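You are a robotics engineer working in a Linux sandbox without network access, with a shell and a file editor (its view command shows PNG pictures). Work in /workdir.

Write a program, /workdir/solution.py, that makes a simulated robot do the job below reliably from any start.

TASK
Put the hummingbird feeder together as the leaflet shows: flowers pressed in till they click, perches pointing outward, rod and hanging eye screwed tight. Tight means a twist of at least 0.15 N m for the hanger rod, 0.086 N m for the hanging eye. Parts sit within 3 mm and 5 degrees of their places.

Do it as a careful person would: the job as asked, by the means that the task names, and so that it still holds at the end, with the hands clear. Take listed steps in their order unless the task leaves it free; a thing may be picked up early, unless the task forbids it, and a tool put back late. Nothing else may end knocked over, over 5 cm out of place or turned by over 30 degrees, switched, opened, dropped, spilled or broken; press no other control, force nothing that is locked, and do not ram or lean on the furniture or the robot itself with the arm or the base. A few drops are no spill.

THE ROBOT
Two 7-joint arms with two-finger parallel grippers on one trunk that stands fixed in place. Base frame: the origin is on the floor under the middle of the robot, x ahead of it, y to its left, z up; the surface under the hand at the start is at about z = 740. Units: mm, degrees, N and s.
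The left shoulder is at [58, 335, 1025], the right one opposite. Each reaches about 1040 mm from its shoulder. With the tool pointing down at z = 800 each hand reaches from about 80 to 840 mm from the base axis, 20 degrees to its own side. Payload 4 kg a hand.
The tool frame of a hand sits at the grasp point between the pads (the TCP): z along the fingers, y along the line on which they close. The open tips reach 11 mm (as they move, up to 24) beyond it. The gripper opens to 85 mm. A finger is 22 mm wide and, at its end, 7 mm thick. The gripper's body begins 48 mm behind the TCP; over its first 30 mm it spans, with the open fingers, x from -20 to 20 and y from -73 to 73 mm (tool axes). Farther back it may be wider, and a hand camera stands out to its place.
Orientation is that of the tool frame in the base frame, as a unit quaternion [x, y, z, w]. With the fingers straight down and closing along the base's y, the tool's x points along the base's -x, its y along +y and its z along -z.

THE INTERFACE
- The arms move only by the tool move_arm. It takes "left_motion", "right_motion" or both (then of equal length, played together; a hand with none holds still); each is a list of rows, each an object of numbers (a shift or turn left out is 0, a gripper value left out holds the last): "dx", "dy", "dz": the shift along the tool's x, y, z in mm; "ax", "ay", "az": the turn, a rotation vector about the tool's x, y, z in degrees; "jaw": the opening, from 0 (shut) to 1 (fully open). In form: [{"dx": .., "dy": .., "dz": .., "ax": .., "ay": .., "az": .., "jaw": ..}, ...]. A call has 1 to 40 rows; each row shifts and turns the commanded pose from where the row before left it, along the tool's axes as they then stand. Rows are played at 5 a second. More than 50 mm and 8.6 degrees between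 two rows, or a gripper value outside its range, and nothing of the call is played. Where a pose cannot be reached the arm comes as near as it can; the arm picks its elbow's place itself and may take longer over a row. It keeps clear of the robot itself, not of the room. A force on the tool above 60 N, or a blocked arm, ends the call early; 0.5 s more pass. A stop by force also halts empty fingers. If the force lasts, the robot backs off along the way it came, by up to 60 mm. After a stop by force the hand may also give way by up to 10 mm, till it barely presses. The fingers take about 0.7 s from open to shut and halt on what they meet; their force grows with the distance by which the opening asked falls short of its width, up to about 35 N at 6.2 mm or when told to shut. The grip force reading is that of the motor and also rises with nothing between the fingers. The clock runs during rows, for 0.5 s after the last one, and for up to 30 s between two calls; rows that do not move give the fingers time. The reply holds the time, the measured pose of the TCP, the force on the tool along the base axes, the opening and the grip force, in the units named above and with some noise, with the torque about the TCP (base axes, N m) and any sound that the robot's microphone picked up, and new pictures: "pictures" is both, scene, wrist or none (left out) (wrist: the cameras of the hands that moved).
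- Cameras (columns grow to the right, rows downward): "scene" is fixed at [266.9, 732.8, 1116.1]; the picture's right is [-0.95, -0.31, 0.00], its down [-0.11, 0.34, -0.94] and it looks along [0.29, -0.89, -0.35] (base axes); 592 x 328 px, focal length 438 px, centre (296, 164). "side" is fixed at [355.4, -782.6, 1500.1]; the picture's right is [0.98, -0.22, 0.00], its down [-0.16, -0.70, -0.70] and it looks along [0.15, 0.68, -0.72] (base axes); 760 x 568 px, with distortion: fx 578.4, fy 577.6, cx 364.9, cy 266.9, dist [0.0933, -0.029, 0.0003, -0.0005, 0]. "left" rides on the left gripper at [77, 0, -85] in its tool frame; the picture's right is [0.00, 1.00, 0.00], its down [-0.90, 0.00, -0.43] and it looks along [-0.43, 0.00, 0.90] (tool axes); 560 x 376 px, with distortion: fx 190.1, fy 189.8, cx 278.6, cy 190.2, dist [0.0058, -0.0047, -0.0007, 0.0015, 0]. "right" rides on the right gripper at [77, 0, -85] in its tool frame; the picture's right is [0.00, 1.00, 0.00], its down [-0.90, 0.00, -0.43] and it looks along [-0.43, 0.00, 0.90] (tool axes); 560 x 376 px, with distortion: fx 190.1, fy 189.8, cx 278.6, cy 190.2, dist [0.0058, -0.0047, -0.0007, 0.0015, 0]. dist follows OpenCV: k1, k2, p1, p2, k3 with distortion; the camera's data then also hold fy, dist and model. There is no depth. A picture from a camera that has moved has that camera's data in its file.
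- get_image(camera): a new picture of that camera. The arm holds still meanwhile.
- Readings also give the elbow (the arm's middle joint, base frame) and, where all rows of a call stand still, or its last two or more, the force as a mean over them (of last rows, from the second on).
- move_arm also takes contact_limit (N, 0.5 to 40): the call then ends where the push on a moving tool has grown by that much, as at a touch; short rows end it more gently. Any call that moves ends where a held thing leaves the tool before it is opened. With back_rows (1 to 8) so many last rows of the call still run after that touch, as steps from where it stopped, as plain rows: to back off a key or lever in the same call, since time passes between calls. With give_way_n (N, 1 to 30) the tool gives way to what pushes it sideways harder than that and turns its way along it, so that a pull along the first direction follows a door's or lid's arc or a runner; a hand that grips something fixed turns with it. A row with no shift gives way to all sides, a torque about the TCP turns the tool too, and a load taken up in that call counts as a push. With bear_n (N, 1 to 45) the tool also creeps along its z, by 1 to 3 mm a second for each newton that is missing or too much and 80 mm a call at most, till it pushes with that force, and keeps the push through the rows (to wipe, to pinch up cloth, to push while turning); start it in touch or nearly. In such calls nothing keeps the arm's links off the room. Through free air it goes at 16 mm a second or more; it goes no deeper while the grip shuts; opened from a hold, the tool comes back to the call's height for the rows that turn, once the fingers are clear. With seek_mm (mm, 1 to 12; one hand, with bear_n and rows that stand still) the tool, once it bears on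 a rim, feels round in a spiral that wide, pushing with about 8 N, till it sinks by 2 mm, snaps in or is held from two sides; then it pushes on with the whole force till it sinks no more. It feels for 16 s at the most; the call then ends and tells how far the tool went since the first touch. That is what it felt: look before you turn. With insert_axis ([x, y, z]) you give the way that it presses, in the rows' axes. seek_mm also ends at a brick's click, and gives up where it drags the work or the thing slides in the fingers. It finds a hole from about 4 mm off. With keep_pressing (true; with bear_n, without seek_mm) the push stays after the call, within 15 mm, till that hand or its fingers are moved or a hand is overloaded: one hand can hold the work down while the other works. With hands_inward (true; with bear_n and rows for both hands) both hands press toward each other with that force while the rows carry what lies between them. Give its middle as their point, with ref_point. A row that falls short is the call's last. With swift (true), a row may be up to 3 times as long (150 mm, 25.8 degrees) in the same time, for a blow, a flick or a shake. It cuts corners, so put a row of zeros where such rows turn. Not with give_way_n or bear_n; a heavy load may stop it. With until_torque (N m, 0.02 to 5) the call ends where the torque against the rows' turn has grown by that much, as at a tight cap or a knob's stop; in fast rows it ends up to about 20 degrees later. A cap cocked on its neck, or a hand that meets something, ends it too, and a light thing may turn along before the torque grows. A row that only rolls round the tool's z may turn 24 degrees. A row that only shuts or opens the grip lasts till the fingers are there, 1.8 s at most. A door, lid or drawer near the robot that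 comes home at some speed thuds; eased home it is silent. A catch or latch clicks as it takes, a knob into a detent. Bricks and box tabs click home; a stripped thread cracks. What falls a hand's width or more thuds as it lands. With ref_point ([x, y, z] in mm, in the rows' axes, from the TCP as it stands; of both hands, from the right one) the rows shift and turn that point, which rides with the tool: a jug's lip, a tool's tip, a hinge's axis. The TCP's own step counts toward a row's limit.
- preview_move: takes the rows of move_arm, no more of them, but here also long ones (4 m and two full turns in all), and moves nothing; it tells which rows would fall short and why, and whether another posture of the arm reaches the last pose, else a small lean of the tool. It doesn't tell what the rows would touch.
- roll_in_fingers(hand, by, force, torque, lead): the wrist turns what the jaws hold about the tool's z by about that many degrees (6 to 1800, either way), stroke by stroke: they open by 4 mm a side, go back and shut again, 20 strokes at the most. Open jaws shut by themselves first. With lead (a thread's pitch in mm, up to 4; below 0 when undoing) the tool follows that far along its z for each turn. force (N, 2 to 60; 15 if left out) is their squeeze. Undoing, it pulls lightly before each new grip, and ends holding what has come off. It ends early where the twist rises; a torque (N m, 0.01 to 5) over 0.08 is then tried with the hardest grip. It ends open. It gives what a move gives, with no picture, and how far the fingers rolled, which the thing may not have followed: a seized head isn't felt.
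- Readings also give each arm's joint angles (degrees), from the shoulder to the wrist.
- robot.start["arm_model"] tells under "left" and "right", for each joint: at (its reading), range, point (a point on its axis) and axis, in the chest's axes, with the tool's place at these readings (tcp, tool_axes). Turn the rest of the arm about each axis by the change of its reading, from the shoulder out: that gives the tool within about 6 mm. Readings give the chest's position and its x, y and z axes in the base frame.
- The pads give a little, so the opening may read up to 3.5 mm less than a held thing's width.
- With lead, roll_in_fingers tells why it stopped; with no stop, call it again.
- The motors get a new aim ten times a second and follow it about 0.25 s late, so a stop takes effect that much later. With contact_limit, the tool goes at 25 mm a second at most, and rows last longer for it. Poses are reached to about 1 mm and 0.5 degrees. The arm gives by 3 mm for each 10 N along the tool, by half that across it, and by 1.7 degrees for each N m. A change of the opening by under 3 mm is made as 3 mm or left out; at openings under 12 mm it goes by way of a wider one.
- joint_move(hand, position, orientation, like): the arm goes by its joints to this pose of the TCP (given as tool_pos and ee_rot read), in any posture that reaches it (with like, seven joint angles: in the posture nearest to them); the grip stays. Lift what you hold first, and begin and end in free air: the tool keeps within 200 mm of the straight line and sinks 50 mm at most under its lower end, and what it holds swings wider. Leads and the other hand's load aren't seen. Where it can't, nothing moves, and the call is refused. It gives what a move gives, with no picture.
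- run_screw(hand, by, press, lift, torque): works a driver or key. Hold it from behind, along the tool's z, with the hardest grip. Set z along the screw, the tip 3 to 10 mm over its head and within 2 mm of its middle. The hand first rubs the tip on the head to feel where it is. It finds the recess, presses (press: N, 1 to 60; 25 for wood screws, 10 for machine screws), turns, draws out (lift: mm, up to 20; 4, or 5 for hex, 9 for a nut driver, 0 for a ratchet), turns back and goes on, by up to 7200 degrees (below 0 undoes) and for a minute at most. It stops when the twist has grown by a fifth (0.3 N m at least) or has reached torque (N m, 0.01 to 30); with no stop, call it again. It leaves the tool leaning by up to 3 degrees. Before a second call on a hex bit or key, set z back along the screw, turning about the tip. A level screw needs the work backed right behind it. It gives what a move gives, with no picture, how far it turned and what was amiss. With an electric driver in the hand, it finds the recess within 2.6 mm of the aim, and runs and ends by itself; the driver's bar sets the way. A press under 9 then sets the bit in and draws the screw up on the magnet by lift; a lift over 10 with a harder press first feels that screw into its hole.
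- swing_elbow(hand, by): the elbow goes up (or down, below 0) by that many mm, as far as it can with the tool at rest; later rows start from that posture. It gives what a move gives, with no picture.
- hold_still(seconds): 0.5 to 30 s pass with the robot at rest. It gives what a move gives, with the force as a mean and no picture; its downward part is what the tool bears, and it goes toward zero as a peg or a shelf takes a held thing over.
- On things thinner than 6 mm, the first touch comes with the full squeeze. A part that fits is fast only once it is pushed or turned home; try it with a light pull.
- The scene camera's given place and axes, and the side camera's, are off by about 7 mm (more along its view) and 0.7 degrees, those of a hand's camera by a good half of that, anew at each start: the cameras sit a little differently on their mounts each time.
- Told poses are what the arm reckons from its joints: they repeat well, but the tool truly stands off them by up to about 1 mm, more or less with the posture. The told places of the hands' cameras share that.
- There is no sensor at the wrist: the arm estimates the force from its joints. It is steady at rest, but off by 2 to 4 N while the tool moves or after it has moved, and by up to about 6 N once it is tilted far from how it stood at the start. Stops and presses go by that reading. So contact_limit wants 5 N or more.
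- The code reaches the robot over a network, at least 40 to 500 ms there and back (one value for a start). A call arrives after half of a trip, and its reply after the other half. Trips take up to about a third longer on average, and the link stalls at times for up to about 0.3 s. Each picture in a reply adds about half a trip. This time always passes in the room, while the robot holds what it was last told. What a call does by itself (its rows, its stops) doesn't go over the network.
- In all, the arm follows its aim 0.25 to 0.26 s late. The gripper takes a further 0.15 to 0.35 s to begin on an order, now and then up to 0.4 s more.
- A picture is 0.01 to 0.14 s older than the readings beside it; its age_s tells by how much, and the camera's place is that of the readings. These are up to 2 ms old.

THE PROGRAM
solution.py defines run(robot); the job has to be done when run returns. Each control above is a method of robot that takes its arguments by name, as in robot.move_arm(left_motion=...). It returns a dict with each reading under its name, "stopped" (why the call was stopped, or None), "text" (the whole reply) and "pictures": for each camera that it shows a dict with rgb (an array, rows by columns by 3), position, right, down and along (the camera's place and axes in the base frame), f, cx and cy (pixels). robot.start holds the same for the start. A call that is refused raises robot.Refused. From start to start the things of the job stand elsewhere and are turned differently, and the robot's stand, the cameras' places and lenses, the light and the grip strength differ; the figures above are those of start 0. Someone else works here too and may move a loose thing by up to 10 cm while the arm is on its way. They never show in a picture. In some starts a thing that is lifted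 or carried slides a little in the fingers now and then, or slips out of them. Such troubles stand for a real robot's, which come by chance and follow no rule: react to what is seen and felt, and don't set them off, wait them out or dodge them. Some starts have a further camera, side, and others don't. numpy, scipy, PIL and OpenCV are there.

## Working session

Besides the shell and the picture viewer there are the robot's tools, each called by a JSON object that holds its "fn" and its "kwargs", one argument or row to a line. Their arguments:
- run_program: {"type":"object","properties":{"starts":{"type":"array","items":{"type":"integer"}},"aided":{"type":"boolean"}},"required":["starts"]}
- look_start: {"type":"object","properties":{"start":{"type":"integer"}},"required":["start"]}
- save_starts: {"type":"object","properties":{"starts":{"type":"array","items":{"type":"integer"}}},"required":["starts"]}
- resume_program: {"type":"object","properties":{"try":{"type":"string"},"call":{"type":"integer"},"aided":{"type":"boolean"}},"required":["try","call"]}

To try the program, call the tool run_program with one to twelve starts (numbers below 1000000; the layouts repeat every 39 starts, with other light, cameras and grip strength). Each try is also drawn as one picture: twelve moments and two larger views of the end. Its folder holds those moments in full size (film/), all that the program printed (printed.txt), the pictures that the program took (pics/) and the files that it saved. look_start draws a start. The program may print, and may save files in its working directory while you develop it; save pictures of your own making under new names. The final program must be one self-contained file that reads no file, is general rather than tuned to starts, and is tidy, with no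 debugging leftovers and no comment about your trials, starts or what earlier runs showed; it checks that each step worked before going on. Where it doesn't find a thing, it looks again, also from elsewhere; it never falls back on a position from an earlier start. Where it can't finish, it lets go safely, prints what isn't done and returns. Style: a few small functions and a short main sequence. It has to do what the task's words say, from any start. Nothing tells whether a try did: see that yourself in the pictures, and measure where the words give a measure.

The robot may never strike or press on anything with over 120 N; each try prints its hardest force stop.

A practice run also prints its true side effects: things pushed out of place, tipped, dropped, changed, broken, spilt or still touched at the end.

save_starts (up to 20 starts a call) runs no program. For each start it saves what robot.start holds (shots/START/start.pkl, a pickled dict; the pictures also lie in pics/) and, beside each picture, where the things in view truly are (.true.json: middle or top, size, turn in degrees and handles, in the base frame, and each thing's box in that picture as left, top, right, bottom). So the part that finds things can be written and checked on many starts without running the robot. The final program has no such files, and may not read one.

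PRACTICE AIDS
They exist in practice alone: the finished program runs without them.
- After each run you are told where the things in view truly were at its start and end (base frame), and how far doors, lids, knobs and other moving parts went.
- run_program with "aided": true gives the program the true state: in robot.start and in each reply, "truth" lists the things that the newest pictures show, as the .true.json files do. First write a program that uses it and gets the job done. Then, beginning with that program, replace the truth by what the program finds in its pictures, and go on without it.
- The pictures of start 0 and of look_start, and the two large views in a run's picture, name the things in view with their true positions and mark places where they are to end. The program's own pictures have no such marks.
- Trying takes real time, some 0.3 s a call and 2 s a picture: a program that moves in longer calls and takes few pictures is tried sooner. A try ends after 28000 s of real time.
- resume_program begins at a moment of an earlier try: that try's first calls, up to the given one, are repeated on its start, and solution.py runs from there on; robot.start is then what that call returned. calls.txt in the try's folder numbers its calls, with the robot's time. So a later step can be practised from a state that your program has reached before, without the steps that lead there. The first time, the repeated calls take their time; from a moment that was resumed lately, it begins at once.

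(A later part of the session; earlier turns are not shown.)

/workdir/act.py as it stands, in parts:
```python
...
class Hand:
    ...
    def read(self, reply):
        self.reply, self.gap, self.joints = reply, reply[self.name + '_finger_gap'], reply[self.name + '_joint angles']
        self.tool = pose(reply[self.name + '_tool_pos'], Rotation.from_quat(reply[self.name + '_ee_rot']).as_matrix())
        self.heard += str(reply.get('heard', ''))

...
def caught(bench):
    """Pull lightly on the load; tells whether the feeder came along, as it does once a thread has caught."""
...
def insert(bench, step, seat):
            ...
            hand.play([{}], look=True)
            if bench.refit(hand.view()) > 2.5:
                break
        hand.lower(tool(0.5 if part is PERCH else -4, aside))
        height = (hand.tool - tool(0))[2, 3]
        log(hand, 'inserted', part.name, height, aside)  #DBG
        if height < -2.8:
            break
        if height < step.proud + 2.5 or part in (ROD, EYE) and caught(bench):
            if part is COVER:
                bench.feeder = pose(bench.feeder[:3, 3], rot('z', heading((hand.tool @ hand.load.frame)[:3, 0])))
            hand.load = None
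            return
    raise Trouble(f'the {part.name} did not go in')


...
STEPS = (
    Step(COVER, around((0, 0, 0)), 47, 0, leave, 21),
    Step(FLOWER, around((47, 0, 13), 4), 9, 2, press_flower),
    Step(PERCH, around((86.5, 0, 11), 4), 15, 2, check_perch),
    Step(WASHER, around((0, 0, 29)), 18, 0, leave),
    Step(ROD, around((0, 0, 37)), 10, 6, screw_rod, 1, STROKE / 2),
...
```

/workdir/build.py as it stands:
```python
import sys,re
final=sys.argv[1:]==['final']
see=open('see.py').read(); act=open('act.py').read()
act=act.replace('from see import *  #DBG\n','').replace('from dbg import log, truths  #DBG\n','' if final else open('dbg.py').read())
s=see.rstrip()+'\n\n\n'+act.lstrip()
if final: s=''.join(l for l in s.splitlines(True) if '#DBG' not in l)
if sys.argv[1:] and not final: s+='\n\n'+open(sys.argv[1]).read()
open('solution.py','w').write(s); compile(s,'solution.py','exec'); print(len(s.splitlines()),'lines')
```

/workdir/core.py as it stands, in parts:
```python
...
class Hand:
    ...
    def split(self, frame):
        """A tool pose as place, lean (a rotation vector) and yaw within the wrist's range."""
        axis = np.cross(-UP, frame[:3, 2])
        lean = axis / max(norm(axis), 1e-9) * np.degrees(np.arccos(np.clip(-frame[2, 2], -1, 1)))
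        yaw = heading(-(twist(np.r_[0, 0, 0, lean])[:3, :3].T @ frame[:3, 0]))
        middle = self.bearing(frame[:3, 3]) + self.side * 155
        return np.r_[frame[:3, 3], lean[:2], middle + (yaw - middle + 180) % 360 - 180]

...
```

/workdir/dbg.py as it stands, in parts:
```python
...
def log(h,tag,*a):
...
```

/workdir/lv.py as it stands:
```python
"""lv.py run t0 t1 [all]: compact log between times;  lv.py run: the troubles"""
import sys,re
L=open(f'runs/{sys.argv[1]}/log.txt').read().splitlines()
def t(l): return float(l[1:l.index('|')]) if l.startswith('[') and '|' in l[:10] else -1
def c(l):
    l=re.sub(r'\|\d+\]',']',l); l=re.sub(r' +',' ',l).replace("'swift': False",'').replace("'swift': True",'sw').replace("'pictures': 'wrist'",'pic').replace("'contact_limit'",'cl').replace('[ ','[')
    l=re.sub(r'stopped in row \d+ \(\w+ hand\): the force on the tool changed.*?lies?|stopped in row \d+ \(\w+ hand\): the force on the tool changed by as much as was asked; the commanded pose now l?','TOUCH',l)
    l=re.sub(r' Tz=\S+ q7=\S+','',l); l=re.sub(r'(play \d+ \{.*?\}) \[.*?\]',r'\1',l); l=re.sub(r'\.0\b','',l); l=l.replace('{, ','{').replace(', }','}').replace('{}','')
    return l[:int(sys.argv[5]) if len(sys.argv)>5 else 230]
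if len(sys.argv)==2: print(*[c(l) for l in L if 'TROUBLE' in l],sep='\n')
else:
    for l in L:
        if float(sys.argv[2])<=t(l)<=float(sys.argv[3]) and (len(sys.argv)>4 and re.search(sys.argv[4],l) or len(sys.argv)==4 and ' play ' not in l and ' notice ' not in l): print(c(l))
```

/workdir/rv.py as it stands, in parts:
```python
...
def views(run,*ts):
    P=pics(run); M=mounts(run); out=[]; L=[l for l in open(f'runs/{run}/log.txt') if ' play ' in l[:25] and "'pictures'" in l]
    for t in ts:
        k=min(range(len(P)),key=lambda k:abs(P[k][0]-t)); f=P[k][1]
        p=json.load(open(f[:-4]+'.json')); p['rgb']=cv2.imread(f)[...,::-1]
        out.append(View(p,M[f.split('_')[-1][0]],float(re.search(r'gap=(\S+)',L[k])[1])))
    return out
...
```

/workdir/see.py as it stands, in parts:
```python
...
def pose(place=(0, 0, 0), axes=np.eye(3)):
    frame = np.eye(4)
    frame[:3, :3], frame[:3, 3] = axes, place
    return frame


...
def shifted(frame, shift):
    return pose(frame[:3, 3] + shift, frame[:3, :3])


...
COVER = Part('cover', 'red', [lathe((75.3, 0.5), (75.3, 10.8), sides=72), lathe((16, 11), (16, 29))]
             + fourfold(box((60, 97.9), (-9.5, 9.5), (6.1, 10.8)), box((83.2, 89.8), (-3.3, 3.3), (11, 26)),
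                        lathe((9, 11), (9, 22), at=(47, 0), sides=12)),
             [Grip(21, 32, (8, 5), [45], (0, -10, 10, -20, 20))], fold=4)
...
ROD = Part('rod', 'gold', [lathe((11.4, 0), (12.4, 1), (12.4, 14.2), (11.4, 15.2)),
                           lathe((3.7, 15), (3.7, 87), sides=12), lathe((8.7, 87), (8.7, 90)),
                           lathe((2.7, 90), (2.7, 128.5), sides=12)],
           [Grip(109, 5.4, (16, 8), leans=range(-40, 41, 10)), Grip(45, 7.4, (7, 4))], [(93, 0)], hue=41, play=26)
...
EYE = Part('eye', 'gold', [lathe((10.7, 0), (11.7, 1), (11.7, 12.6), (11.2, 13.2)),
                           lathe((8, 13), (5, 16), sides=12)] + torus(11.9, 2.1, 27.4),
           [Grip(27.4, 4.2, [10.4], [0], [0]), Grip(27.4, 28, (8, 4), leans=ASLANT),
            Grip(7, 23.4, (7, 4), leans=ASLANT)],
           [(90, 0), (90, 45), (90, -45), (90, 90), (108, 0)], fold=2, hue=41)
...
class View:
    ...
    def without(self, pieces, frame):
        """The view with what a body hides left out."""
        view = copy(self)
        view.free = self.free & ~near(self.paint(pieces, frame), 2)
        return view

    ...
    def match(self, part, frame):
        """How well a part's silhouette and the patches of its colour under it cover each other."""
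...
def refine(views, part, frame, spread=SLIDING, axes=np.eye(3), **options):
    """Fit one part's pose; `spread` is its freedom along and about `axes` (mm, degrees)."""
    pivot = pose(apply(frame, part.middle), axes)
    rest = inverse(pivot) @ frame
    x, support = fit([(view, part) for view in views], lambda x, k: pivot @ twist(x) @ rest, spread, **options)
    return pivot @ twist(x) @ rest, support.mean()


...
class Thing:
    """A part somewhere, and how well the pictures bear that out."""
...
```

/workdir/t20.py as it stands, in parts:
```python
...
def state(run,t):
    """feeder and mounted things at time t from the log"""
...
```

```bash
cd /workdir && cat > t36.py <<'E'
from t20 import *
import glob
out={'rod':[],'eye':[]}
for f in sorted(glob.glob('runs/02[78]*/log.txt')+glob.glob('runs/03[26]*/log.txt')):
    run=f.split('/')[1]
    for l in open(f):
        m=re.match(r'\[([\d.]+)\|\S+ \w held (rod|eye) .*\] \[([^\]]*)\] (\S+)$',l)
        if not m: continue
        t=float(m[1]); part={'rod':ROD,'eye':EYE}[m[2]]; mid=np.array(m[3].split(),float)
        try: V=views(run,t)[0]; F,K=state(run,t)
        except Exception as e: print(run,e); continue
        steps=STEPS[1:4] if part is ROD else STEPS[1:6]
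        above=[Thing(s.part,F@x) for s in steps for x in s.seats]+[Thing(part,pose(mid-part.middle))]
        v=V.without([p for th in above for p in th.pieces],pose())
        r=[refine([v],COVER,shifted(F,(dx,dy,d)),(3,3,15,0,0,3)) for d,dx,dy in ((8,0,0),(-8,0,0),(8,3,-3),(-8,-3,3),(-8,3,-3))]
        out[m[2]].append([(x[0]-F)[2,3] for x in r]+[min(x[1] for x in r)])
for p,v in out.items():
    v=np.array(v); print(p,len(v),'\n min',v.min(0),'\n max',v.max(0),'\n mean',v.mean(0))
E
python t36.py
```

```text
rod 33 
 min [-0.63 -0.59 -0.58 -0.58 -0.61  0.98] 
 max [1.45 1.45 1.57 1.52 1.44 1.  ] 
 mean [0.43 0.41 0.43 0.43 0.41 1.  ]
eye 33 
 min [-0.61 -0.65 -0.5  -0.79 -0.56  0.99] 
 max [1.39 1.36 1.41 1.37 1.36 1.  ] 
 mean [0.6  0.56 0.61 0.56 0.56 1.  ]
```

```bash
cd /workdir && grep -h "snap\|click" runs/0[23]*/log.txt | grep " play " | sed -E "s/.* play [0-9]+ (\{[^}]*\}).*q7=\S+ (.{0,60}).*/\1 \2/" | sed -E 's/[0-9.]+ s//' | sort | uniq -c | sort -rn | head; echo; grep -h "q7=" runs/0[23]*/log.txt | sed -E "s/.*q7=\S+ ?//; s/stopped.*//; s/TRU.*//; s/TEXT.*//" | sed -E 's/[0-9.]+//g' | sort | uniq -c | sort -rn | head; grep -l "flower did not go in" runs/0[23]*/log.txt
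```

```text
      3 {'bear_n': 25} snap  TRUE cover [457.0, -104.0, 783.0] y79.0 t0 perch [] 
      2 {'bear_n': 25} snap  TRUE cover [387.0, -167.0, 783.0] y0.0 t0 perch [] 
      2 {'bear_n': 25} snap  TRUE cover [340.0, -40.0, 783.0] y40.0 t0 perch [] 
      1 {'contact_limit': 6, 'swift': False} snap stopped in row 2 (right hand): the force on the tool ch
      1 {'contact_limit': 6, 'swift': False} snap stopped in row 2 (left hand): the force on the tool cha
      1 {'contact_limit': 6, 'swift': False} snap stopped in row 1 (right hand): the force on the tool ch
      1 {'bear_n': 25} snap  TRUE cover [601.0, -9.0, 786.0] y20.0 t3 perch [] 
      1 {'bear_n': 25} snap  TRUE cover [599.0, -9.0, 784.0] y20.0 t1 perch [] 
      1 {'bear_n': 25} snap  TRUE cover [599.0, -9.0, 784.0] y20.0 t0 perch [] 
      1 {'bear_n': 25} snap  TRUE cover [599.0, -9.0, 783.0] y20.0 t0 perch [] 

  23143  
   4496   
    271 snap  
     32 thud 
      4 thud, thud 
      3 snap 
      2 thud  
runs/023_start18/log.txt
runs/023_start20/log.txt
runs/025_start31/log.txt
```

```bash
cd /workdir && python - <<'E'
s=open('act.py').read()
s=s.replace("if height < step.proud + 2.5 or part in (ROD, EYE) and caught(bench):","if height < step.proud + 2.5 or 'snap' in hand.heard or part in (ROD, EYE) and caught(bench):")
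open('act.py','w').write(s)
E
cat > x7.py <<'E'
STEPS = tuple(s._replace(proud=-9) if s.part in (ROD, EYE) else s for s in STEPS)
E
python build.py x7.py
```

```text
1557 lines
```

{"fn": "run_program", "kwargs": {
  "starts": [206,209,207,200,202,208,57,69],
  "aided": true
}}

```text
start 206: the program ran to its end; ended at 1419 s after 682 calls; force stops 0; side effects: none; picture: runs/040_start206/film.png
truly, at the start (base frame, mm): nectar bowl middle [591.0, -42.0, 778.0], turned -175.0 degrees; feeder cover middle [641.0, 173.0, 754.0], turned 178.0 degrees; green perch middle [308.0, -323.0, 748.0], turned -179.0 degrees; green perch middle [781.0, -252.0, 748.0], turned -174.0 degrees; green perch middle [762.0, -318.0, 748.0], turned 175.0 degrees; green perch middle [456.0, -42.0, 748.0], turned -63.0 degrees; sealing washer middle [489.0, 373.0, 744.0], turned -36.0 degrees; ant moat middle [404.0, 128.0, 755.0], turned 26.0 degrees; feeder flower middle [691.0, -302.0, 750.0], turned -148.0 degrees; feeder flower middle [701.0, -75.0, 750.0], turned 167.0 degrees; feeder flower middle [474.0, -115.0, 750.0], turned -51.0 degrees; feeder flower middle [606.0, -443.0, 750.0], turned -53.0 degrees; hanger rod middle [702.0, 335.0, 804.0], turned -79.0 degrees; hanging eye middle [559.0, -305.0, 752.0], turned -101.0 degrees
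truly, at the end (base frame, mm): nectar bowl middle [364.0, -209.0, 778.0], turned 94.0 degrees; feeder cover middle [364.0, -208.0, 783.0], turned 53.0 degrees; green perch middle [349.0, -107.0, 788.0], turned 99.0 degrees; green perch middle [263.0, -223.0, 788.0], turned -172.0 degrees; green perch middle [466.0, -193.0, 788.0], turned 8.0 degrees; green perch middle [380.0, -310.0, 788.0], turned -79.0 degrees; sealing washer middle [364.0, -208.0, 802.0], turned -132.0 degrees; ant moat middle [364.0, -209.0, 911.0], turned 27.0 degrees; feeder flower middle [318.0, -215.0, 792.0], turned 132.0 degrees; feeder flower middle [357.0, -162.0, 792.0], turned 125.0 degrees; feeder flower middle [411.0, -201.0, 792.0], turned -121.0 degrees; feeder flower middle [371.0, -255.0, 792.0], turned -42.0 degrees; hanger rod middle [364.0, -209.0, 870.0], turned -125.0 degrees; hanging eye middle [457.0, 11.0, 761.0], turned -15.0 degrees
Trying again: the eye did not go in.
Trying again: a part slipped out of the fingers.
Trying again: the eye did not go in.
Trying again: a part slipped out of the fingers.
Trying again: a part slipped out of the fingers.
Trying again: the eye did not go in.
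Trying again: the eye did not go in.
Trying again: the eye did not go in.
Trying again: the eye did not go in.
Not done: the eye did not go in. Parts left: eye

start 209: the program ran to its end; ended at 1488 s after 728 calls; force stops 0; side effects: none; picture: runs/040_start209/film.png
truly, at the start (base frame, mm): nectar bowl middle [624.0, -127.0, 778.0], turned -84.0 degrees; feeder cover middle [541.0, 99.0, 754.0], turned 116.0 degrees; green perch middle [484.0, -173.0, 748.0], turned 175.0 degrees; green perch middle [405.0, -482.0, 748.0], turned 77.0 degrees; green perch middle [615.0, -419.0, 748.0], turned 97.0 degrees; green perch middle [747.0, -304.0, 748.0], turned -152.0 degrees; sealing washer middle [672.0, 300.0, 744.0], turned -176.0 degrees; ant moat middle [778.0, 30.0, 755.0], turned 133.0 degrees; feeder flower middle [676.0, -326.0, 750.0], turned -155.0 degrees; feeder flower middle [606.0, -289.0, 750.0], turned -96.0 degrees; feeder flower middle [771.0, -190.0, 750.0], turned 49.0 degrees; feeder flower middle [489.0, -331.0, 750.0], turned 142.0 degrees; hanger rod middle [772.0, 221.0, 804.0], turned -58.0 degrees; hanging eye middle [769.0, -96.0, 752.0], turned -149.0 degrees
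truly, at the end (base frame, mm): nectar bowl middle [435.0, -25.0, 778.0], turned -77.0 degrees; feeder cover middle [435.0, -25.0, 783.0], turned 112.0 degrees; green perch middle [341.0, 16.0, 788.0], turned 157.0 degrees; green perch middle [475.0, 69.0, 788.0], turned 67.0 degrees; green perch middle [394.0, -119.0, 788.0], turned -114.0 degrees; green perch middle [529.0, -66.0, 788.0], turned -23.0 degrees; sealing washer middle [435.0, -24.0, 802.0], turned 108.0 degrees; ant moat middle [435.0, -24.0, 911.0], turned 132.0 degrees; feeder flower middle [416.0, -68.0, 792.0], turned 166.0 degrees; feeder flower middle [392.0, -6.0, 792.0], turned -67.0 degrees; feeder flower middle [454.0, 18.0, 792.0], turned 75.0 degrees; feeder flower middle [478.0, -44.0, 792.0], turned 169.0 degrees; hanger rod middle [435.0, -25.0, 870.0], turned -18.0 degrees; hanging eye middle [540.0, 224.0, 761.0], turned -146.0 degrees
Trying again: a part slipped out of the fingers.
Trying again: the fingers missed the perch.
Trying again: the eye did not go in.
Trying again: the eye did not go in.
Trying again: the eye did not go in.
Trying again: a part slipped out of the fingers.
Trying again: the eye did not go in.
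Trying again: a part slipped out of the fingers.
Trying again: a part slipped out of the fingers.
Trying again: the eye did not go in.
Trying again: the eye did not go in.
Not done: the eye did not go in. Parts left: eye

start 207: the program ran to its end; ended at 1646 s after 822 calls; force stops 0; side effects: none; picture: runs/040_start207/film.png
truly, at the start (base frame, mm): nectar bowl middle [658.0, -54.0, 778.0], turned -173.0 degrees; feeder cover middle [652.0, 213.0, 754.0], turned -105.0 degrees; green perch middle [538.0, -54.0, 748.0], turned 75.0 degrees; green perch middle [429.0, -65.0, 748.0], turned -161.0 degrees; green perch middle [732.0, -282.0, 748.0], turned -80.0 degrees; green perch middle [412.0, -149.0, 748.0], turned 96.0 degrees; sealing washer middle [433.0, 339.0, 744.0], turned 33.0 degrees; ant moat middle [450.0, 232.0, 755.0], turned 26.0 degrees; feeder flower middle [660.0, -236.0, 750.0], turned 168.0 degrees; feeder flower middle [758.0, -350.0, 750.0], turned -146.0 degrees; feeder flower middle [604.0, -432.0, 750.0], turned 138.0 degrees; feeder flower middle [552.0, -421.0, 750.0], turned -74.0 degrees; hanger rod middle [594.0, 348.0, 804.0], turned -105.0 degrees; hanging eye middle [396.0, 33.0, 752.0], turned 9.0 degrees
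truly, at the end (base frame, mm): nectar bowl middle [571.0, 102.0, 778.0], turned 147.0 degrees; feeder cover middle [571.0, 102.0, 783.0], turned 177.0 degrees; green perch middle [647.0, 171.0, 788.0], turned 42.0 degrees; green perch middle [502.0, 179.0, 788.0], turned 132.0 degrees; green perch middle [639.0, 26.0, 788.0], turned -49.0 degrees; green perch middle [495.0, 34.0, 788.0], turned -138.0 degrees; sealing washer middle [571.0, 102.0, 802.0], turned -74.0 degrees; ant moat middle [571.0, 102.0, 911.0], turned 40.0 degrees; feeder flower middle [536.0, 71.0, 792.0], turned 147.0 degrees; feeder flower middle [602.0, 67.0, 792.0], turned -168.0 degrees; feeder flower middle [539.0, 137.0, 792.0], turned 93.0 degrees; feeder flower middle [606.0, 134.0, 792.0], turned -65.0 degrees; hanger rod middle [571.0, 102.0, 870.0], turned -23.0 degrees; hanging eye middle [322.0, -78.0, 761.0], turned -18.0 degrees
Trying again: the eye did not go in.
Trying again: the eye did not go in.
Trying again: the eye did not go in.
Trying again: the eye did not go in.
Trying again: the eye did not go in.
Trying again: the eye did not go in.
Trying again: the eye did not go in.
Trying again: the eye did not go in.
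Trying again: the eye did not go in.
Not done: the eye did not go in. Parts left: eye

start 200: the program ran to its end; ended at 676 s after 198 calls; force stops 0; side effects: none; picture: runs/040_start200/film.png
truly, at the start (base frame, mm): nectar bowl middle [581.0, -185.0, 778.0], turned -109.0 degrees; feeder cover middle [447.0, 32.0, 754.0], turned 156.0 degrees; green perch middle [480.0, -504.0, 748.0], turned -36.0 degrees; green perch middle [429.0, -335.0, 748.0], turned 99.0 degrees; green perch middle [738.0, -249.0, 748.0], turned 37.0 degrees; green perch middle [675.0, -558.0, 748.0], turned -33.0 degrees; sealing washer middle [590.0, 293.0, 744.0], turned -57.0 degrees; ant moat middle [687.0, 189.0, 755.0], turned 136.0 degrees; feeder flower middle [726.0, -494.0, 750.0], turned -177.0 degrees; feeder flower middle [427.0, -216.0, 750.0], turned -82.0 degrees; feeder flower middle [601.0, -563.0, 750.0], turned -39.0 degrees; feeder flower middle [743.0, -574.0, 750.0], turned -76.0 degrees; hanger rod middle [608.0, 234.0, 804.0], turned -126.0 degrees; hanging eye middle [656.0, -343.0, 752.0], turned 147.0 degrees
truly, at the end (base frame, mm): nectar bowl middle [350.0, 199.0, 778.0], turned -60.0 degrees; feeder cover middle [350.0, 200.0, 783.0], turned 124.0 degrees; green perch middle [480.0, -504.0, 748.0], turned -36.0 degrees; green perch middle [429.0, -335.0, 748.0], turned 99.0 degrees; green perch middle [738.0, -249.0, 748.0], turned 37.0 degrees; green perch middle [675.0, -558.0, 748.0], turned -33.0 degrees; sealing washer middle [590.0, 293.0, 744.0], turned -57.0 degrees; ant moat middle [687.0, 189.0, 755.0], turned 136.0 degrees; feeder flower middle [726.0, -494.0, 750.0], turned -177.0 degrees; feeder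 flower middle [427.0, -216.0, 750.0], turned -82.0 degrees; feeder flower middle [601.0, -563.0, 750.0], turned -39.0 degrees; feeder flower middle [743.0, -574.0, 750.0], turned -76.0 degrees; hanger rod middle [608.0, 234.0, 804.0], turned -126.0 degrees; hanging eye middle [656.0, -343.0, 752.0], turned 147.0 degrees
Trying again: the fingers met something beside the cover.
Trying again: a part slipped out of the fingers.
Trying again: the feeder is not where it stood.
Trying again: the feeder is not where it stood.
Trying again: the feeder is not where it stood.
Trying again: the feeder is not where it stood.
Trying again: the feeder is not where it stood.
Trying again: the feeder is not where it stood.
Trying again: the feeder is not where it stood.
Not done: the feeder is not where it stood. Parts left: cover, flower, flower, flower, flower, perch, perch, perch, perch, washer, rod, moat, eye

start 202: the program ran to its end; ended at 1471 s after 774 calls; force stops 0; side effects: none; picture: runs/040_start202/film.png
truly, at the start (base frame, mm): nectar bowl middle [703.0, 53.0, 778.0], turned -71.0 degrees; feeder cover middle [501.0, 185.0, 754.0], turned 94.0 degrees; green perch middle [433.0, 20.0, 748.0], turned 175.0 degrees; green perch middle [691.0, -143.0, 748.0], turned 120.0 degrees; green perch middle [621.0, -325.0, 748.0], turned 121.0 degrees; green perch middle [713.0, -225.0, 748.0], turned 48.0 degrees; sealing washer middle [655.0, 223.0, 744.0], turned -115.0 degrees; ant moat middle [532.0, 419.0, 755.0], turned -143.0 degrees; feeder flower middle [588.0, -397.0, 750.0], turned -162.0 degrees; feeder flower middle [707.0, -330.0, 750.0], turned -1.0 degrees; feeder flower middle [352.0, -111.0, 750.0], turned -44.0 degrees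; feeder flower middle [483.0, -274.0, 750.0], turned -162.0 degrees; hanger rod middle [642.0, 303.0, 804.0], turned -73.0 degrees; hanging eye middle [622.0, -81.0, 752.0], turned 176.0 degrees
truly, at the end (base frame, mm): nectar bowl middle [450.0, 186.0, 778.0], turned -127.0 degrees; feeder cover middle [450.0, 186.0, 783.0], turned 40.0 degrees; green perch middle [460.0, 289.0, 788.0], turned 84.0 degrees; green perch middle [348.0, 196.0, 788.0], turned 174.0 degrees; green perch middle [553.0, 177.0, 788.0], turned -5.0 degrees; green perch middle [442.0, 84.0, 788.0], turned -94.0 degrees; sealing washer middle [450.0, 186.0, 802.0], turned 179.0 degrees; ant moat middle [451.0, 186.0, 911.0], turned -178.0 degrees; feeder flower middle [455.0, 233.0, 792.0], turned -152.0 degrees; feeder flower middle [497.0, 182.0, 792.0], turned -62.0 degrees; feeder flower middle [404.0, 191.0, 792.0], turned -68.0 degrees; feeder flower middle [446.0, 140.0, 792.0], turned -172.0 degrees; hanger rod middle [450.0, 186.0, 870.0], turned 26.0 degrees; hanging eye middle [390.0, -98.0, 761.0], turned 135.0 degrees
Trying again: found no way to take the eye.
Trying again: the eye did not go in.
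Trying again: the eye did not go in.
Trying again: the eye did not go in.
Trying again: the eye did not go in.
Trying again: the eye did not go in.
Trying again: the eye did not go in.
Trying again: the eye did not go in.
Trying again: the eye did not go in.
Not done: the eye did not go in. Parts left: eye

start 208: the program ran to its end; ended at 1611 s after 804 calls; force stops 0; side effects: none; picture: runs/040_start208/film.png
truly, at the start (base frame, mm): nectar bowl middle [604.0, -95.0, 778.0], turned -151.0 degrees; feeder cover middle [594.0, 147.0, 754.0], turned 111.0 degrees; green perch middle [409.0, -200.0, 748.0], turned -62.0 degrees; green perch middle [396.0, -372.0, 748.0], turned 123.0 degrees; green perch middle [787.0, -432.0, 748.0], turned -170.0 degrees; green perch middle [622.0, -352.0, 748.0], turned -109.0 degrees; sealing washer middle [381.0, 31.0, 744.0], turned -123.0 degrees; ant moat middle [435.0, 336.0, 755.0], turned -45.0 degrees; feeder flower middle [437.0, 3.0, 750.0], turned -41.0 degrees; feeder flower middle [755.0, -296.0, 750.0], turned -127.0 degrees; feeder flower middle [683.0, -313.0, 750.0], turned 164.0 degrees; feeder flower middle [618.0, -513.0, 750.0], turned -101.0 degrees; hanger rod middle [577.0, 355.0, 804.0], turned -88.0 degrees; hanging eye middle [622.0, -266.0, 752.0], turned -62.0 degrees; feeder leaflet middle [837.0, 13.0, 873.0], turned -91.0 degrees
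truly, at the end (base frame, mm): nectar bowl middle [389.0, 205.0, 778.0], turned 170.0 degrees; feeder cover middle [388.0, 206.0, 783.0], turned 24.0 degrees; green perch middle [292.0, 243.0, 788.0], turned 159.0 degrees; green perch middle [426.0, 301.0, 788.0], turned 69.0 degrees; green perch middle [484.0, 169.0, 788.0], turned -21.0 degrees; green perch middle [350.0, 110.0, 788.0], turned -111.0 degrees; sealing washer middle [388.0, 206.0, 802.0], turned 167.0 degrees; ant moat middle [389.0, 206.0, 911.0], turned -75.0 degrees; feeder flower middle [432.0, 189.0, 792.0], turned -113.0 degrees; feeder flower middle [344.0, 223.0, 792.0], turned 131.0 degrees; feeder flower middle [405.0, 249.0, 792.0], turned 161.0 degrees; feeder flower middle [371.0, 162.0, 792.0], turned -106.0 degrees; hanger rod middle [389.0, 205.0, 870.0], turned -31.0 degrees; hanging eye middle [478.0, -79.0, 761.0], turned 48.0 degrees
Trying again: the eye did not go in.
Trying again: the eye did not go in.
Trying again: the eye did not go in.
Trying again: the eye did not go in.
Trying again: the eye did not go in.
Trying again: the eye did not go in.
Trying again: the eye did not go in.
Trying again: the eye did not go in.
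Trying again: the eye did not go in.
Not done: the eye did not go in. Parts left: eye

start 57: the program ran to its end; ended at 1464 s after 739 calls; force stops 0; side effects: none; picture: runs/040_start57/film.png
truly, at the start (base frame, mm): nectar bowl middle [456.0, -105.0, 778.0], turned 147.0 degrees; feeder cover middle [672.0, 165.0, 754.0], turned -14.0 degrees; green perch middle [493.0, -493.0, 748.0], turned -117.0 degrees; green perch middle [644.0, -264.0, 748.0], turned 148.0 degrees; green perch middle [634.0, -533.0, 748.0], turned 34.0 degrees; green perch middle [649.0, -444.0, 748.0], turned -16.0 degrees; sealing washer middle [662.0, 350.0, 744.0], turned 153.0 degrees; ant moat middle [743.0, 342.0, 755.0], turned 59.0 degrees; feeder flower middle [551.0, -281.0, 756.0], turned -159.0 degrees; feeder flower middle [634.0, -334.0, 750.0], turned 115.0 degrees; feeder flower middle [691.0, -328.0, 750.0], turned -51.0 degrees; feeder flower middle [567.0, -474.0, 750.0], turned 50.0 degrees; hanger rod middle [588.0, 352.0, 804.0], turned -57.0 degrees; hanging eye middle [672.0, -81.0, 752.0], turned 109.0 degrees
truly, at the end (base frame, mm): nectar bowl middle [503.0, -118.0, 778.0], turned 98.0 degrees; feeder cover middle [503.0, -117.0, 783.0], turned -103.0 degrees; green perch middle [416.0, -172.0, 788.0], turned -148.0 degrees; green perch middle [449.0, -30.0, 788.0], turned 120.0 degrees; green perch middle [590.0, -63.0, 788.0], turned 32.0 degrees; green perch middle [558.0, -204.0, 788.0], turned -57.0 degrees; sealing washer middle [504.0, -117.0, 802.0], turned 86.0 degrees; ant moat middle [504.0, -117.0, 911.0], turned 8.0 degrees; feeder flower middle [478.0, -77.0, 792.0], turned 67.0 degrees; feeder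 flower middle [543.0, -92.0, 792.0], turned 94.0 degrees; feeder flower middle [528.0, -157.0, 792.0], turned -123.0 degrees; feeder flower middle [463.0, -142.0, 792.0], turned 49.0 degrees; hanger rod middle [503.0, -118.0, 870.0], turned -65.0 degrees; hanging eye middle [338.0, 96.0, 761.0], turned 143.0 degrees
Trying again: the eye did not go in.
Trying again: the eye did not go in.
Trying again: the eye did not go in.
Trying again: the eye did not go in.
Trying again: the eye did not go in.
Trying again: the eye did not go in.
Trying again: the eye did not go in.
Trying again: the eye did not go in.
Trying again: the eye did not go in.
Not done: a part slipped out of the fingers. Parts left: eye

start 69: the program ran to its end; ended at 1582 s after 809 calls; force stops 0; side effects: none; picture: runs/040_start69/film.png
truly, at the start (base frame, mm): nectar bowl middle [624.0, 93.0, 778.0], turned -176.0 degrees; feeder cover middle [370.0, 118.0, 754.0], turned 96.0 degrees; green perch middle [643.0, -434.0, 748.0], turned -3.0 degrees; green perch middle [690.0, -196.0, 748.0], turned -79.0 degrees; green perch middle [683.0, -104.0, 748.0], turned -167.0 degrees; green perch middle [573.0, -217.0, 748.0], turned -49.0 degrees; sealing washer middle [508.0, 173.0, 744.0], turned -77.0 degrees; ant moat middle [689.0, 445.0, 755.0], turned -47.0 degrees; feeder flower middle [514.0, -390.0, 758.0], turned 156.0 degrees; feeder flower middle [659.0, -276.0, 750.0], turned -20.0 degrees; feeder flower middle [392.0, -399.0, 750.0], turned -78.0 degrees; feeder flower middle [386.0, -277.0, 750.0], turned -109.0 degrees; hanger rod middle [534.0, 306.0, 804.0], turned -61.0 degrees; hanging eye middle [612.0, -75.0, 752.0], turned 128.0 degrees
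truly, at the end (base frame, mm): nectar bowl middle [443.0, -17.0, 778.0], turned 93.0 degrees; feeder cover middle [443.0, -17.0, 783.0], turned 13.0 degrees; green perch middle [498.0, 70.0, 788.0], turned 58.0 degrees; green perch middle [389.0, -104.0, 788.0], turned -122.0 degrees; green perch middle [356.0, 38.0, 788.0], turned 148.0 degrees; green perch middle [530.0, -72.0, 788.0], turned -32.0 degrees; sealing washer middle [443.0, -18.0, 802.0], turned -151.0 degrees; ant moat middle [444.0, -18.0, 911.0], turned -90.0 degrees; feeder flower middle [403.0, 8.0, 792.0], turned 133.0 degrees; feeder flower middle [468.0, 23.0, 792.0], turned -45.0 degrees; feeder flower middle [483.0, -42.0, 792.0], turned -149.0 degrees; feeder flower middle [418.0, -57.0, 792.0], turned -143.0 degrees; hanger rod middle [443.0, -17.0, 870.0], turned -4.0 degrees; hanging eye middle [523.0, 205.0, 761.0], turned -163.0 degrees
Trying again: the eye did not go in.
Trying again: the eye did not go in.
Trying again: the eye did not go in.
Trying again: the eye did not go in.
Trying again: the eye did not go in.
Trying again: the eye did not go in.
Trying again: the eye did not go in.
Trying again: the eye did not go in.
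Trying again: the eye did not go in.
Not done: the eye did not go in. Parts left: eye
```

```bash
cd /workdir; grep -h " caught \|inserted rod\|inserted eye" runs/040_start{206,209,69}/log.txt | cut -c1-200 | awk '/inserted rod/{c=0} {if(c++<12)print}'; echo; for r in 206 209 207 202 208 57 69; do grep -h " caught " runs/040_start$r/log.txt | grep -v " eye\[" | awk '{printf "%s ",$4}'; echo; done; python lv.py 040_start200 | head -40
```

```text
[442.3|674] l inserted rod 6.20 [0. 0. 0.]
[443.5|677] l caught 16.58 TRUE cover [340.0, -179.0, 799.0] y78.0 t0 perch [1.0, 0.0, 0.0, 1.0] rod[341.0, -180.0, 892.0]y-22.0
[752.8|1179] l inserted eye 3.00 [0. 0. 0.]
[754.1|1184] l caught 1.47 TRUE cover [355.0, -197.0, 783.0] y11.0 t0 perch [0.0, -2.0, -7.0, 1.0] rod[354.0, -198.0, 870.0]y-123.0 eye[355.0, -198.0, 967.0]y51.0
[756.8|1188] l inserted eye 9.00 [2.2 0.  0. ]
[758.1|1191] l caught 1.44 TRUE cover [355.0, -197.0, 783.0] y11.0 t0 perch [0.0, -2.0, -7.0, 1.0] rod[354.0, -198.0, 870.0]y-123.0 eye[357.0, -198.0, 972.0]y51.0
[760.9|1196] l inserted eye 8.80 [1.1  1.91 0.  ]
[762.1|1199] l caught 1.39 TRUE cover [355.0, -198.0, 783.0] y11.0 t0 perch [0.0, -2.0, -7.0, 1.0] rod[354.0, -198.0, 870.0]y-123.0 eye[356.0, -195.0, 972.0]y50.0
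[765.1|1204] l inserted eye 3.00 [-1.1   1.91  0.  ]
[766.4|1210] l caught 1.36 TRUE cover [355.0, -199.0, 783.0] y11.0 t0 perch [0.0, -1.0, -5.0, 0.0] rod[355.0, -200.0, 870.0]y-123.0 eye[354.0, -197.0, 968.0]y51.0
[769.1|1215] l inserted eye 9.40 [-2.2  0.   0. ]
[770.4|1218] l caught 1.36 TRUE cover [355.0, -199.0, 783.0] y11.0 t0 perch [0.0, -1.0, -5.0, 0.0] rod[355.0, -200.0, 870.0]y-123.0 eye[353.0, -197.0, 972.0]y51.0
[429.0|724] l inserted rod 9.40 [0. 0. 0.]
[430.2|727] l caught 17.02 TRUE cover [411.0, -17.0, 800.0] y80.0 t0 perch [0.0, 0.0, 0.0, 0.0] rod[411.0, -17.0, 892.0]y26.0
[744.0|1256] l inserted eye 2.90 [0. 0. 0.]
[745.2|1260] l caught 1.57 TRUE cover [415.0, -23.0, 783.0] y65.0 t0 perch [1.0, -1.0, 0.0, 2.0] rod[415.0, -23.0, 870.0]y-20.0 eye[414.0, -23.0, 966.0]y67.0
[747.9|1265] l inserted eye 2.90 [2.2 0.  0. ]
[749.1|1269] l caught 1.26 TRUE cover [417.0, -26.0, 783.0] y65.0 t0 perch [2.0, 0.0, 0.0, 1.0] rod[418.0, -25.0, 870.0]y-19.0 eye[416.0, -22.0, 967.0]y66.0
[751.4|1272] l inserted eye 9.10 [1.1  1.91 0.  ]
[752.6|1275] l caught 1.13 TRUE cover [417.0, -26.0, 783.0] y65.0 t0 perch [2.0, 0.0, 0.0, 1.0] rod[418.0, -25.0, 870.0]y-19.0 eye[415.0, -19.0, 972.0]y67.0
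[755.0|1279] l inserted eye 8.60 [-1.1   1.91  0.  ]
[756.1|1282] l caught 1.13 TRUE cover [417.0, -26.0, 783.0] y65.0 t0 perch [2.0, 0.0, 0.0, 1.0] rod[418.0, -25.0, 870.0]y-19.0 eye[412.0, -20.0, 972.0]y66.0
[758.7|1287] l inserted eye 8.70 [-2.2  0.   0. ]
[759.9|1290] l caught 1.53 TRUE cover [417.0, -26.0, 783.0] y65.0 t0 perch [2.0, 0.0, 0.0, 1.0] rod[418.0, -25.0, 870.0]y-19.0 eye[412.0, -21.0, 972.0]y66.0
[414.4|634] l inserted rod 9.30 [0. 0. 0.]
[415.7|636] l caught 0.08 TRUE cover [407.0, -39.0, 783.0] y29.0 t0 perch [0.0, 0.0, 0.0, 0.0] rod[408.0, -36.0, 897.0]y89.0
[418.5|640] l inserted rod 9.30 [2.2 0.  0. ]
[419.8|643] l caught -0.09 TRUE cover [407.0, -39.0, 783.0] y29.0 t0 perch [0.0, 0.0, 0.0, 0.0] rod[410.0, -37.0, 897.0]y89.0
[422.5|646] l inserted rod 9.20 [1.1  1.91 0.  ]
[423.8|649] l caught -0.61 TRUE cover [407.0, -39.0, 783.0] y29.0 t0 perch [0.0, 0.0, 0.0, 0.0] rod[409.0, -35.0, 897.0]y88.0
[426.6|652] l inserted rod 9.10 [-1.1   1.91  0.  ]
[427.8|655] l caught -0.18 TRUE cover [407.0, -39.0, 783.0] y29.0 t0 perch [0.0, 0.0, 0.0, 0.0] rod[407.0, -34.0, 897.0]y88.0
[430.6|659] l inserted rod 9.10 [-2.2  0.   0. ]
[431.9|661] l caught -0.30 TRUE cover [407.0, -39.0, 783.0] y29.0 t0 perch [0.0, 0.0, 0.0, 0.0] rod[406.0, -36.0, 896.0]y89.0
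[434.8|666] l inserted rod 4.80 [-1.1  -1.91  0.  ]
[436.1|670] l caught 16.02 TRUE cover [406.0, -38.0, 800.0] y29.0 t0 perch [0.0, 0.0, 0.0, 0.0] rod[407.0, -39.0, 893.0]y88.0
[742.1|1157] l inserted eye 4.30 [0. 0. 0.]
[743.4|1162] l caught -0.16 TRUE cover [417.0, -33.0, 783.0] y57.0 t0 perch [1.0, 0.0, 1.0, 0.0] rod[417.0, -34.0, 870.0]y-6.0 eye[414.0, -37.0, 967.0]y-113.0
[746.0|1166] l inserted eye 9.80 [2.2 0.  0. ]
[747.3|1169] l caught -0.20 TRUE cover [417.0, -33.0, 783.0] y57.0 t0 perch [1.0, 0.0, 1.0, 0.0] rod[417.0, -34.0, 870.0]y-6.0 eye[417.0, -36.0, 972.0]y-113.0
[749.9|1174] l inserted eye 9.60 [1.1  1.91 0.  ]
[751.2|1177] l caught -0.09 TRUE cover [417.0, -33.0, 783.0] y57.0 t0 perch [1.0, 0.0, 1.0, 0.0] rod[417.0, -34.0, 870.0]y-6.0 eye[415.0, -35.0, 971.0]y-113.0
[754.0|1181] l inserted eye 9.60 [-1.1   1.91  0.  ]
[755.2|1184] l caught -0.09 TRUE cover [417.0, -33.0, 783.0] y57.0 t0 perch [1.0, 0.0, 1.0, 0.0] rod[417.0, -34.0, 870.0]y-6.0 eye[413.0, -35.0, 972.0]y-113.0
[757.9|1188] l inserted eye 9.70 [-2.2  0.   0. ]
[759.1|1191] l caught -0.53 TRUE cover [417.0, -33.0, 783.0] y57.0 t0 perch [1.0, 0.0, 1.0, 0.0] rod[417.0, -34.0, 870.0]y-6.0 eye[412.0, -36.0, 972.0]y-113.0

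16.58 
17.02 
0.24 0.33 15.46 

-0.47 -0.29 -0.11 -0.53 -0.45 15.80 
15.86 
0.08 -0.09 -0.61 -0.18 -0.30 16.02 
[108.8] r TROUBLE the fingers met something beside the cover 
[135] r TROUBLE a part slipped out of the fingers 
[202.2] l TROUBLE the feeder is not where it stood 
[269.4] l TROUBLE the feeder is not where it stood 
[330.4] l TROUBLE the feeder is not where it stood 
[399.3] l TROUBLE the feeder is not where it stood 
[466.9] l TROUBLE the feeder is not where it stood 
[533.5] l TROUBLE the feeder is not where it stood 
[599.6] l TROUBLE the feeder is not where it stood 
[670.7] l TROUBLE the feeder is not where it stood 
```

```bash
cd /workdir && python lv.py 040_start200 85 260 "plan|notice|TROUBLE|refit|find feeder|held|inserted|left the" 420 | head -50
```

```text
[98.5] r plan cost 4.2 right cover[448.9 32.9 739.5] y21 t0 s1.01 w32 hc0 lean 0 roll 67 -> [350. 200. 769.] t0 seat MID [449. 33. 754.] TRUTH [([447, 32, 754], 156, 0)]
[103.5] r notice [moat[688.7 190.8 740. ] y-3 t0 s0.89; perch[431.8 -350.2 740. ] y99 t0 s0.86; perch[661.5 -548.2 740. ] y-33 t0 s0.87; perch[467.2 -494. 740. ] y-36 t0 s0.80; washer[590.7 293.6 740. ] y0 t0 s0.87; washer[965.8 -567. 740. ] y-1 t0 s0.48; eye[644. -360.1 751.7] y147 t90 s0.78; flower[726.9 -492.7 740. ] y1 t0 s0.81; flower[601.9 -561.9 740. ] y-0 t0 s0.93; flower[744.2 -572.7 740. ] y-2 t0 s0.85; per
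[103.5] r plan cost 3.9 right cover[446.3 32.7 739.5] y21 t0 s1.02 w32 hc0 lean 0 roll 67 -> [350. 200. 769.] t0 seat MID [446. 33. 754.] TRUTH [([447, 32, 754], 156, 0)]
[108.8] r TROUBLE the fingers met something beside the cover 
[116] r find feeder bowl[349.2 199.9 740. ] y-1 t0 s0.69 bowl[350. 200. 740.] y-130 t0 s1.00
[116] r notice [moat[688.7 190.8 740. ] y-3 t0 s0.89; perch[431.8 -350.2 740. ] y99 t0 s0.86; perch[661.5 -548.2 740. ] y-33 t0 s0.87; perch[467.2 -494. 740. ] y-36 t0 s0.80; washer[590.7 293.6 740. ] y0 t0 s0.87; washer[965.8 -567. 740. ] y-1 t0 s0.48; eye[644. -360.1 751.7] y147 t90 s0.78; flower[726.9 -492.7 740. ] y1 t0 s0.81; flower[601.9 -561.9 740. ] y-0 t0 s0.93; flower[744.2 -572.7 740. ] y-2 t0 s0.85; perch
[116] r plan cost 3.8 right cover[382.9 4. 739.5] y22 t0 s1.02 w32 hc1.5 lean 0 roll 159 -> [349. 200. 769.] t0 seat MID [383. 4. 754.] TRUTH [([384, 3, 754], 157, 0)]
[121.5] r notice [moat[688.7 190.8 740. ] y-3 t0 s0.89; perch[431.8 -350.2 740. ] y99 t0 s0.86; perch[661.5 -548.2 740. ] y-33 t0 s0.87; perch[467.2 -494. 740. ] y-36 t0 s0.80; washer[590.7 293.6 740. ] y0 t0 s0.87; washer[965.8 -567. 740. ] y-1 t0 s0.48; eye[644. -360.1 751.7] y147 t90 s0.78; flower[726.9 -492.7 740. ] y1 t0 s0.81; flower[601.9 -561.9 740. ] y-0 t0 s0.93; flower[744.2 -572.7 740. ] y-2 t0 s0.85; per
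[121.5] r plan cost 3.5 right cover[383.2 3.9 739.5] y22 t0 s1.02 w32 hc1.5 lean 0 roll 159 -> [349. 200. 769.] t0 seat MID [383. 4. 754.] TRUTH [([384, 3, 754], 157, 0)]
[132.7] r refit [0.16 0.93 0. 0. 0. 0. ] 0.86 [349.84 199.2 ] -131.16 TRUE cover [420, 41, 849] y79 t0 perch [] 
[132.7] r held cover 0.94 0.94 0.98 0.63 [0.16 0. -0.89 0. -0.25 -0. ] [419.38 42.22 848.2 ] 0.26
[135] r play 6  p=[349.5 199.7 872.8] roll=207 gap=0 F=[1.2, 0.3, 0] stopped in row 6 (right hand): the held thing left the tool; the commanded pose is now the measured one TRUTH [([350, 200, 783], 124, 0)]
[135] r TROUBLE a part slipped out of the fingers 
[142] r find feeder bowl[349.8 199.2 740. ] y-131 t0 s0.04 bowl[349.8 199.2 740. ] y-131 t0 s1.00
[142] r notice [moat[688.7 190.8 740. ] y-3 t0 s0.89; perch[431.8 -350.2 740. ] y99 t0 s0.86; perch[661.5 -548.2 740. ] y-33 t0 s0.87; perch[467.2 -494. 740. ] y-36 t0 s0.80; washer[590.7 293.6 740. ] y0 t0 s0.87; washer[965.8 -567. 740. ] y-1 t0 s0.48; eye[644. -360.1 751.7] y147 t90 s0.78; flower[726.9 -492.7 740. ] y1 t0 s0.81; flower[601.9 -561.9 740. ] y-0 t0 s0.93; flower[744.2 -572.7 740. ] y-2 t0 s0.85; perch
[142] r plan None
[188.4] r find feeder bowl[349.8 199.2 740. ] y-131 t0 s0.04 bowl[349.8 199.2 740. ] y-131 t0 s1.00
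[188.4] r notice [moat[688.3 190.5 740. ] y-1 t0 s0.99; perch[724.8 -257.9 740. ] y38 t0 s0.89; perch[431.8 -349.9 740. ] y99 t0 s0.84; perch[661.6 -548.4 740. ] y-33 t0 s0.88; perch[467.4 -493.9 740. ] y-36 t0 s0.87; washer[591. 293.4 740. ] y0 t0 s0.69; washer[384.4 262.8 740. ] y-0 t0 s0.54; rod[609.2 235.3 740. ] y-2 t0 s0.82; flower[426.3 -215.2 740. ] y5 t0 s0.90; flower[726.6 -492.6 740. ] y3 t0 s0.87; flower[
[188.4] r plan None
[202.2] l refit [-0. -0. 0. 0. 0. 0.] 0.00 [349.84 199.2 ] -131.16 TRUE cover [350, 200, 783] y79 t0 perch [] 
[202.2] l TROUBLE the feeder is not where it stood 
[209.1] l find feeder bowl[349.8 199.2 740. ] y-131 t0 s0.04 bowl[349.8 199.2 740. ] y-131 t0 s1.00
[209.1] l notice [moat[688.3 190.5 740. ] y-1 t0 s0.99; perch[724.8 -257.9 740. ] y38 t0 s0.89; perch[431.8 -349.9 740. ] y99 t0 s0.84; perch[661.6 -548.4 740. ] y-33 t0 s0.88; perch[467.4 -493.9 740. ] y-36 t0 s0.87; washer[591. 293.4 740. ] y0 t0 s0.69; washer[384.4 262.8 740. ] y-0 t0 s0.54; rod[609.2 235.3 740. ] y-2 t0 s0.82; flower[426.3 -215.2 740. ] y5 t0 s0.90; flower[726.6 -492.6 740. ] y3 t0 s0.87; flower[
[209.1] l plan None
[249.3] r find feeder bowl[349.8 199.2 740. ] y-131 t0 s0.04 bowl[349.8 199.2 740. ] y-131 t0 s1.00
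[249.3] r notice [moat[688.3 190. 740. ] y8 t0 s0.96; perch[724.9 -257.9 740. ] y38 t0 s0.87; perch[431.6 -350.3 740. ] y99 t0 s0.92; perch[467.2 -493.9 740. ] y-36 t0 s0.85; perch[661.5 -548.4 740. ] y-33 t0 s0.90; washer[591.3 293.7 740. ] y-1 t0 s0.87; washer[865.6 -339.3 740. ] y2 t0 s0.43; rod[609.5 235.5 740. ] y-2 t0 s0.85; flower[426.5 -215.7 740. ] y6 t0 s0.94; eye[643.9 -360.2 751.7] y148 t90 s0.76; flower[
[249.3] r plan None
```

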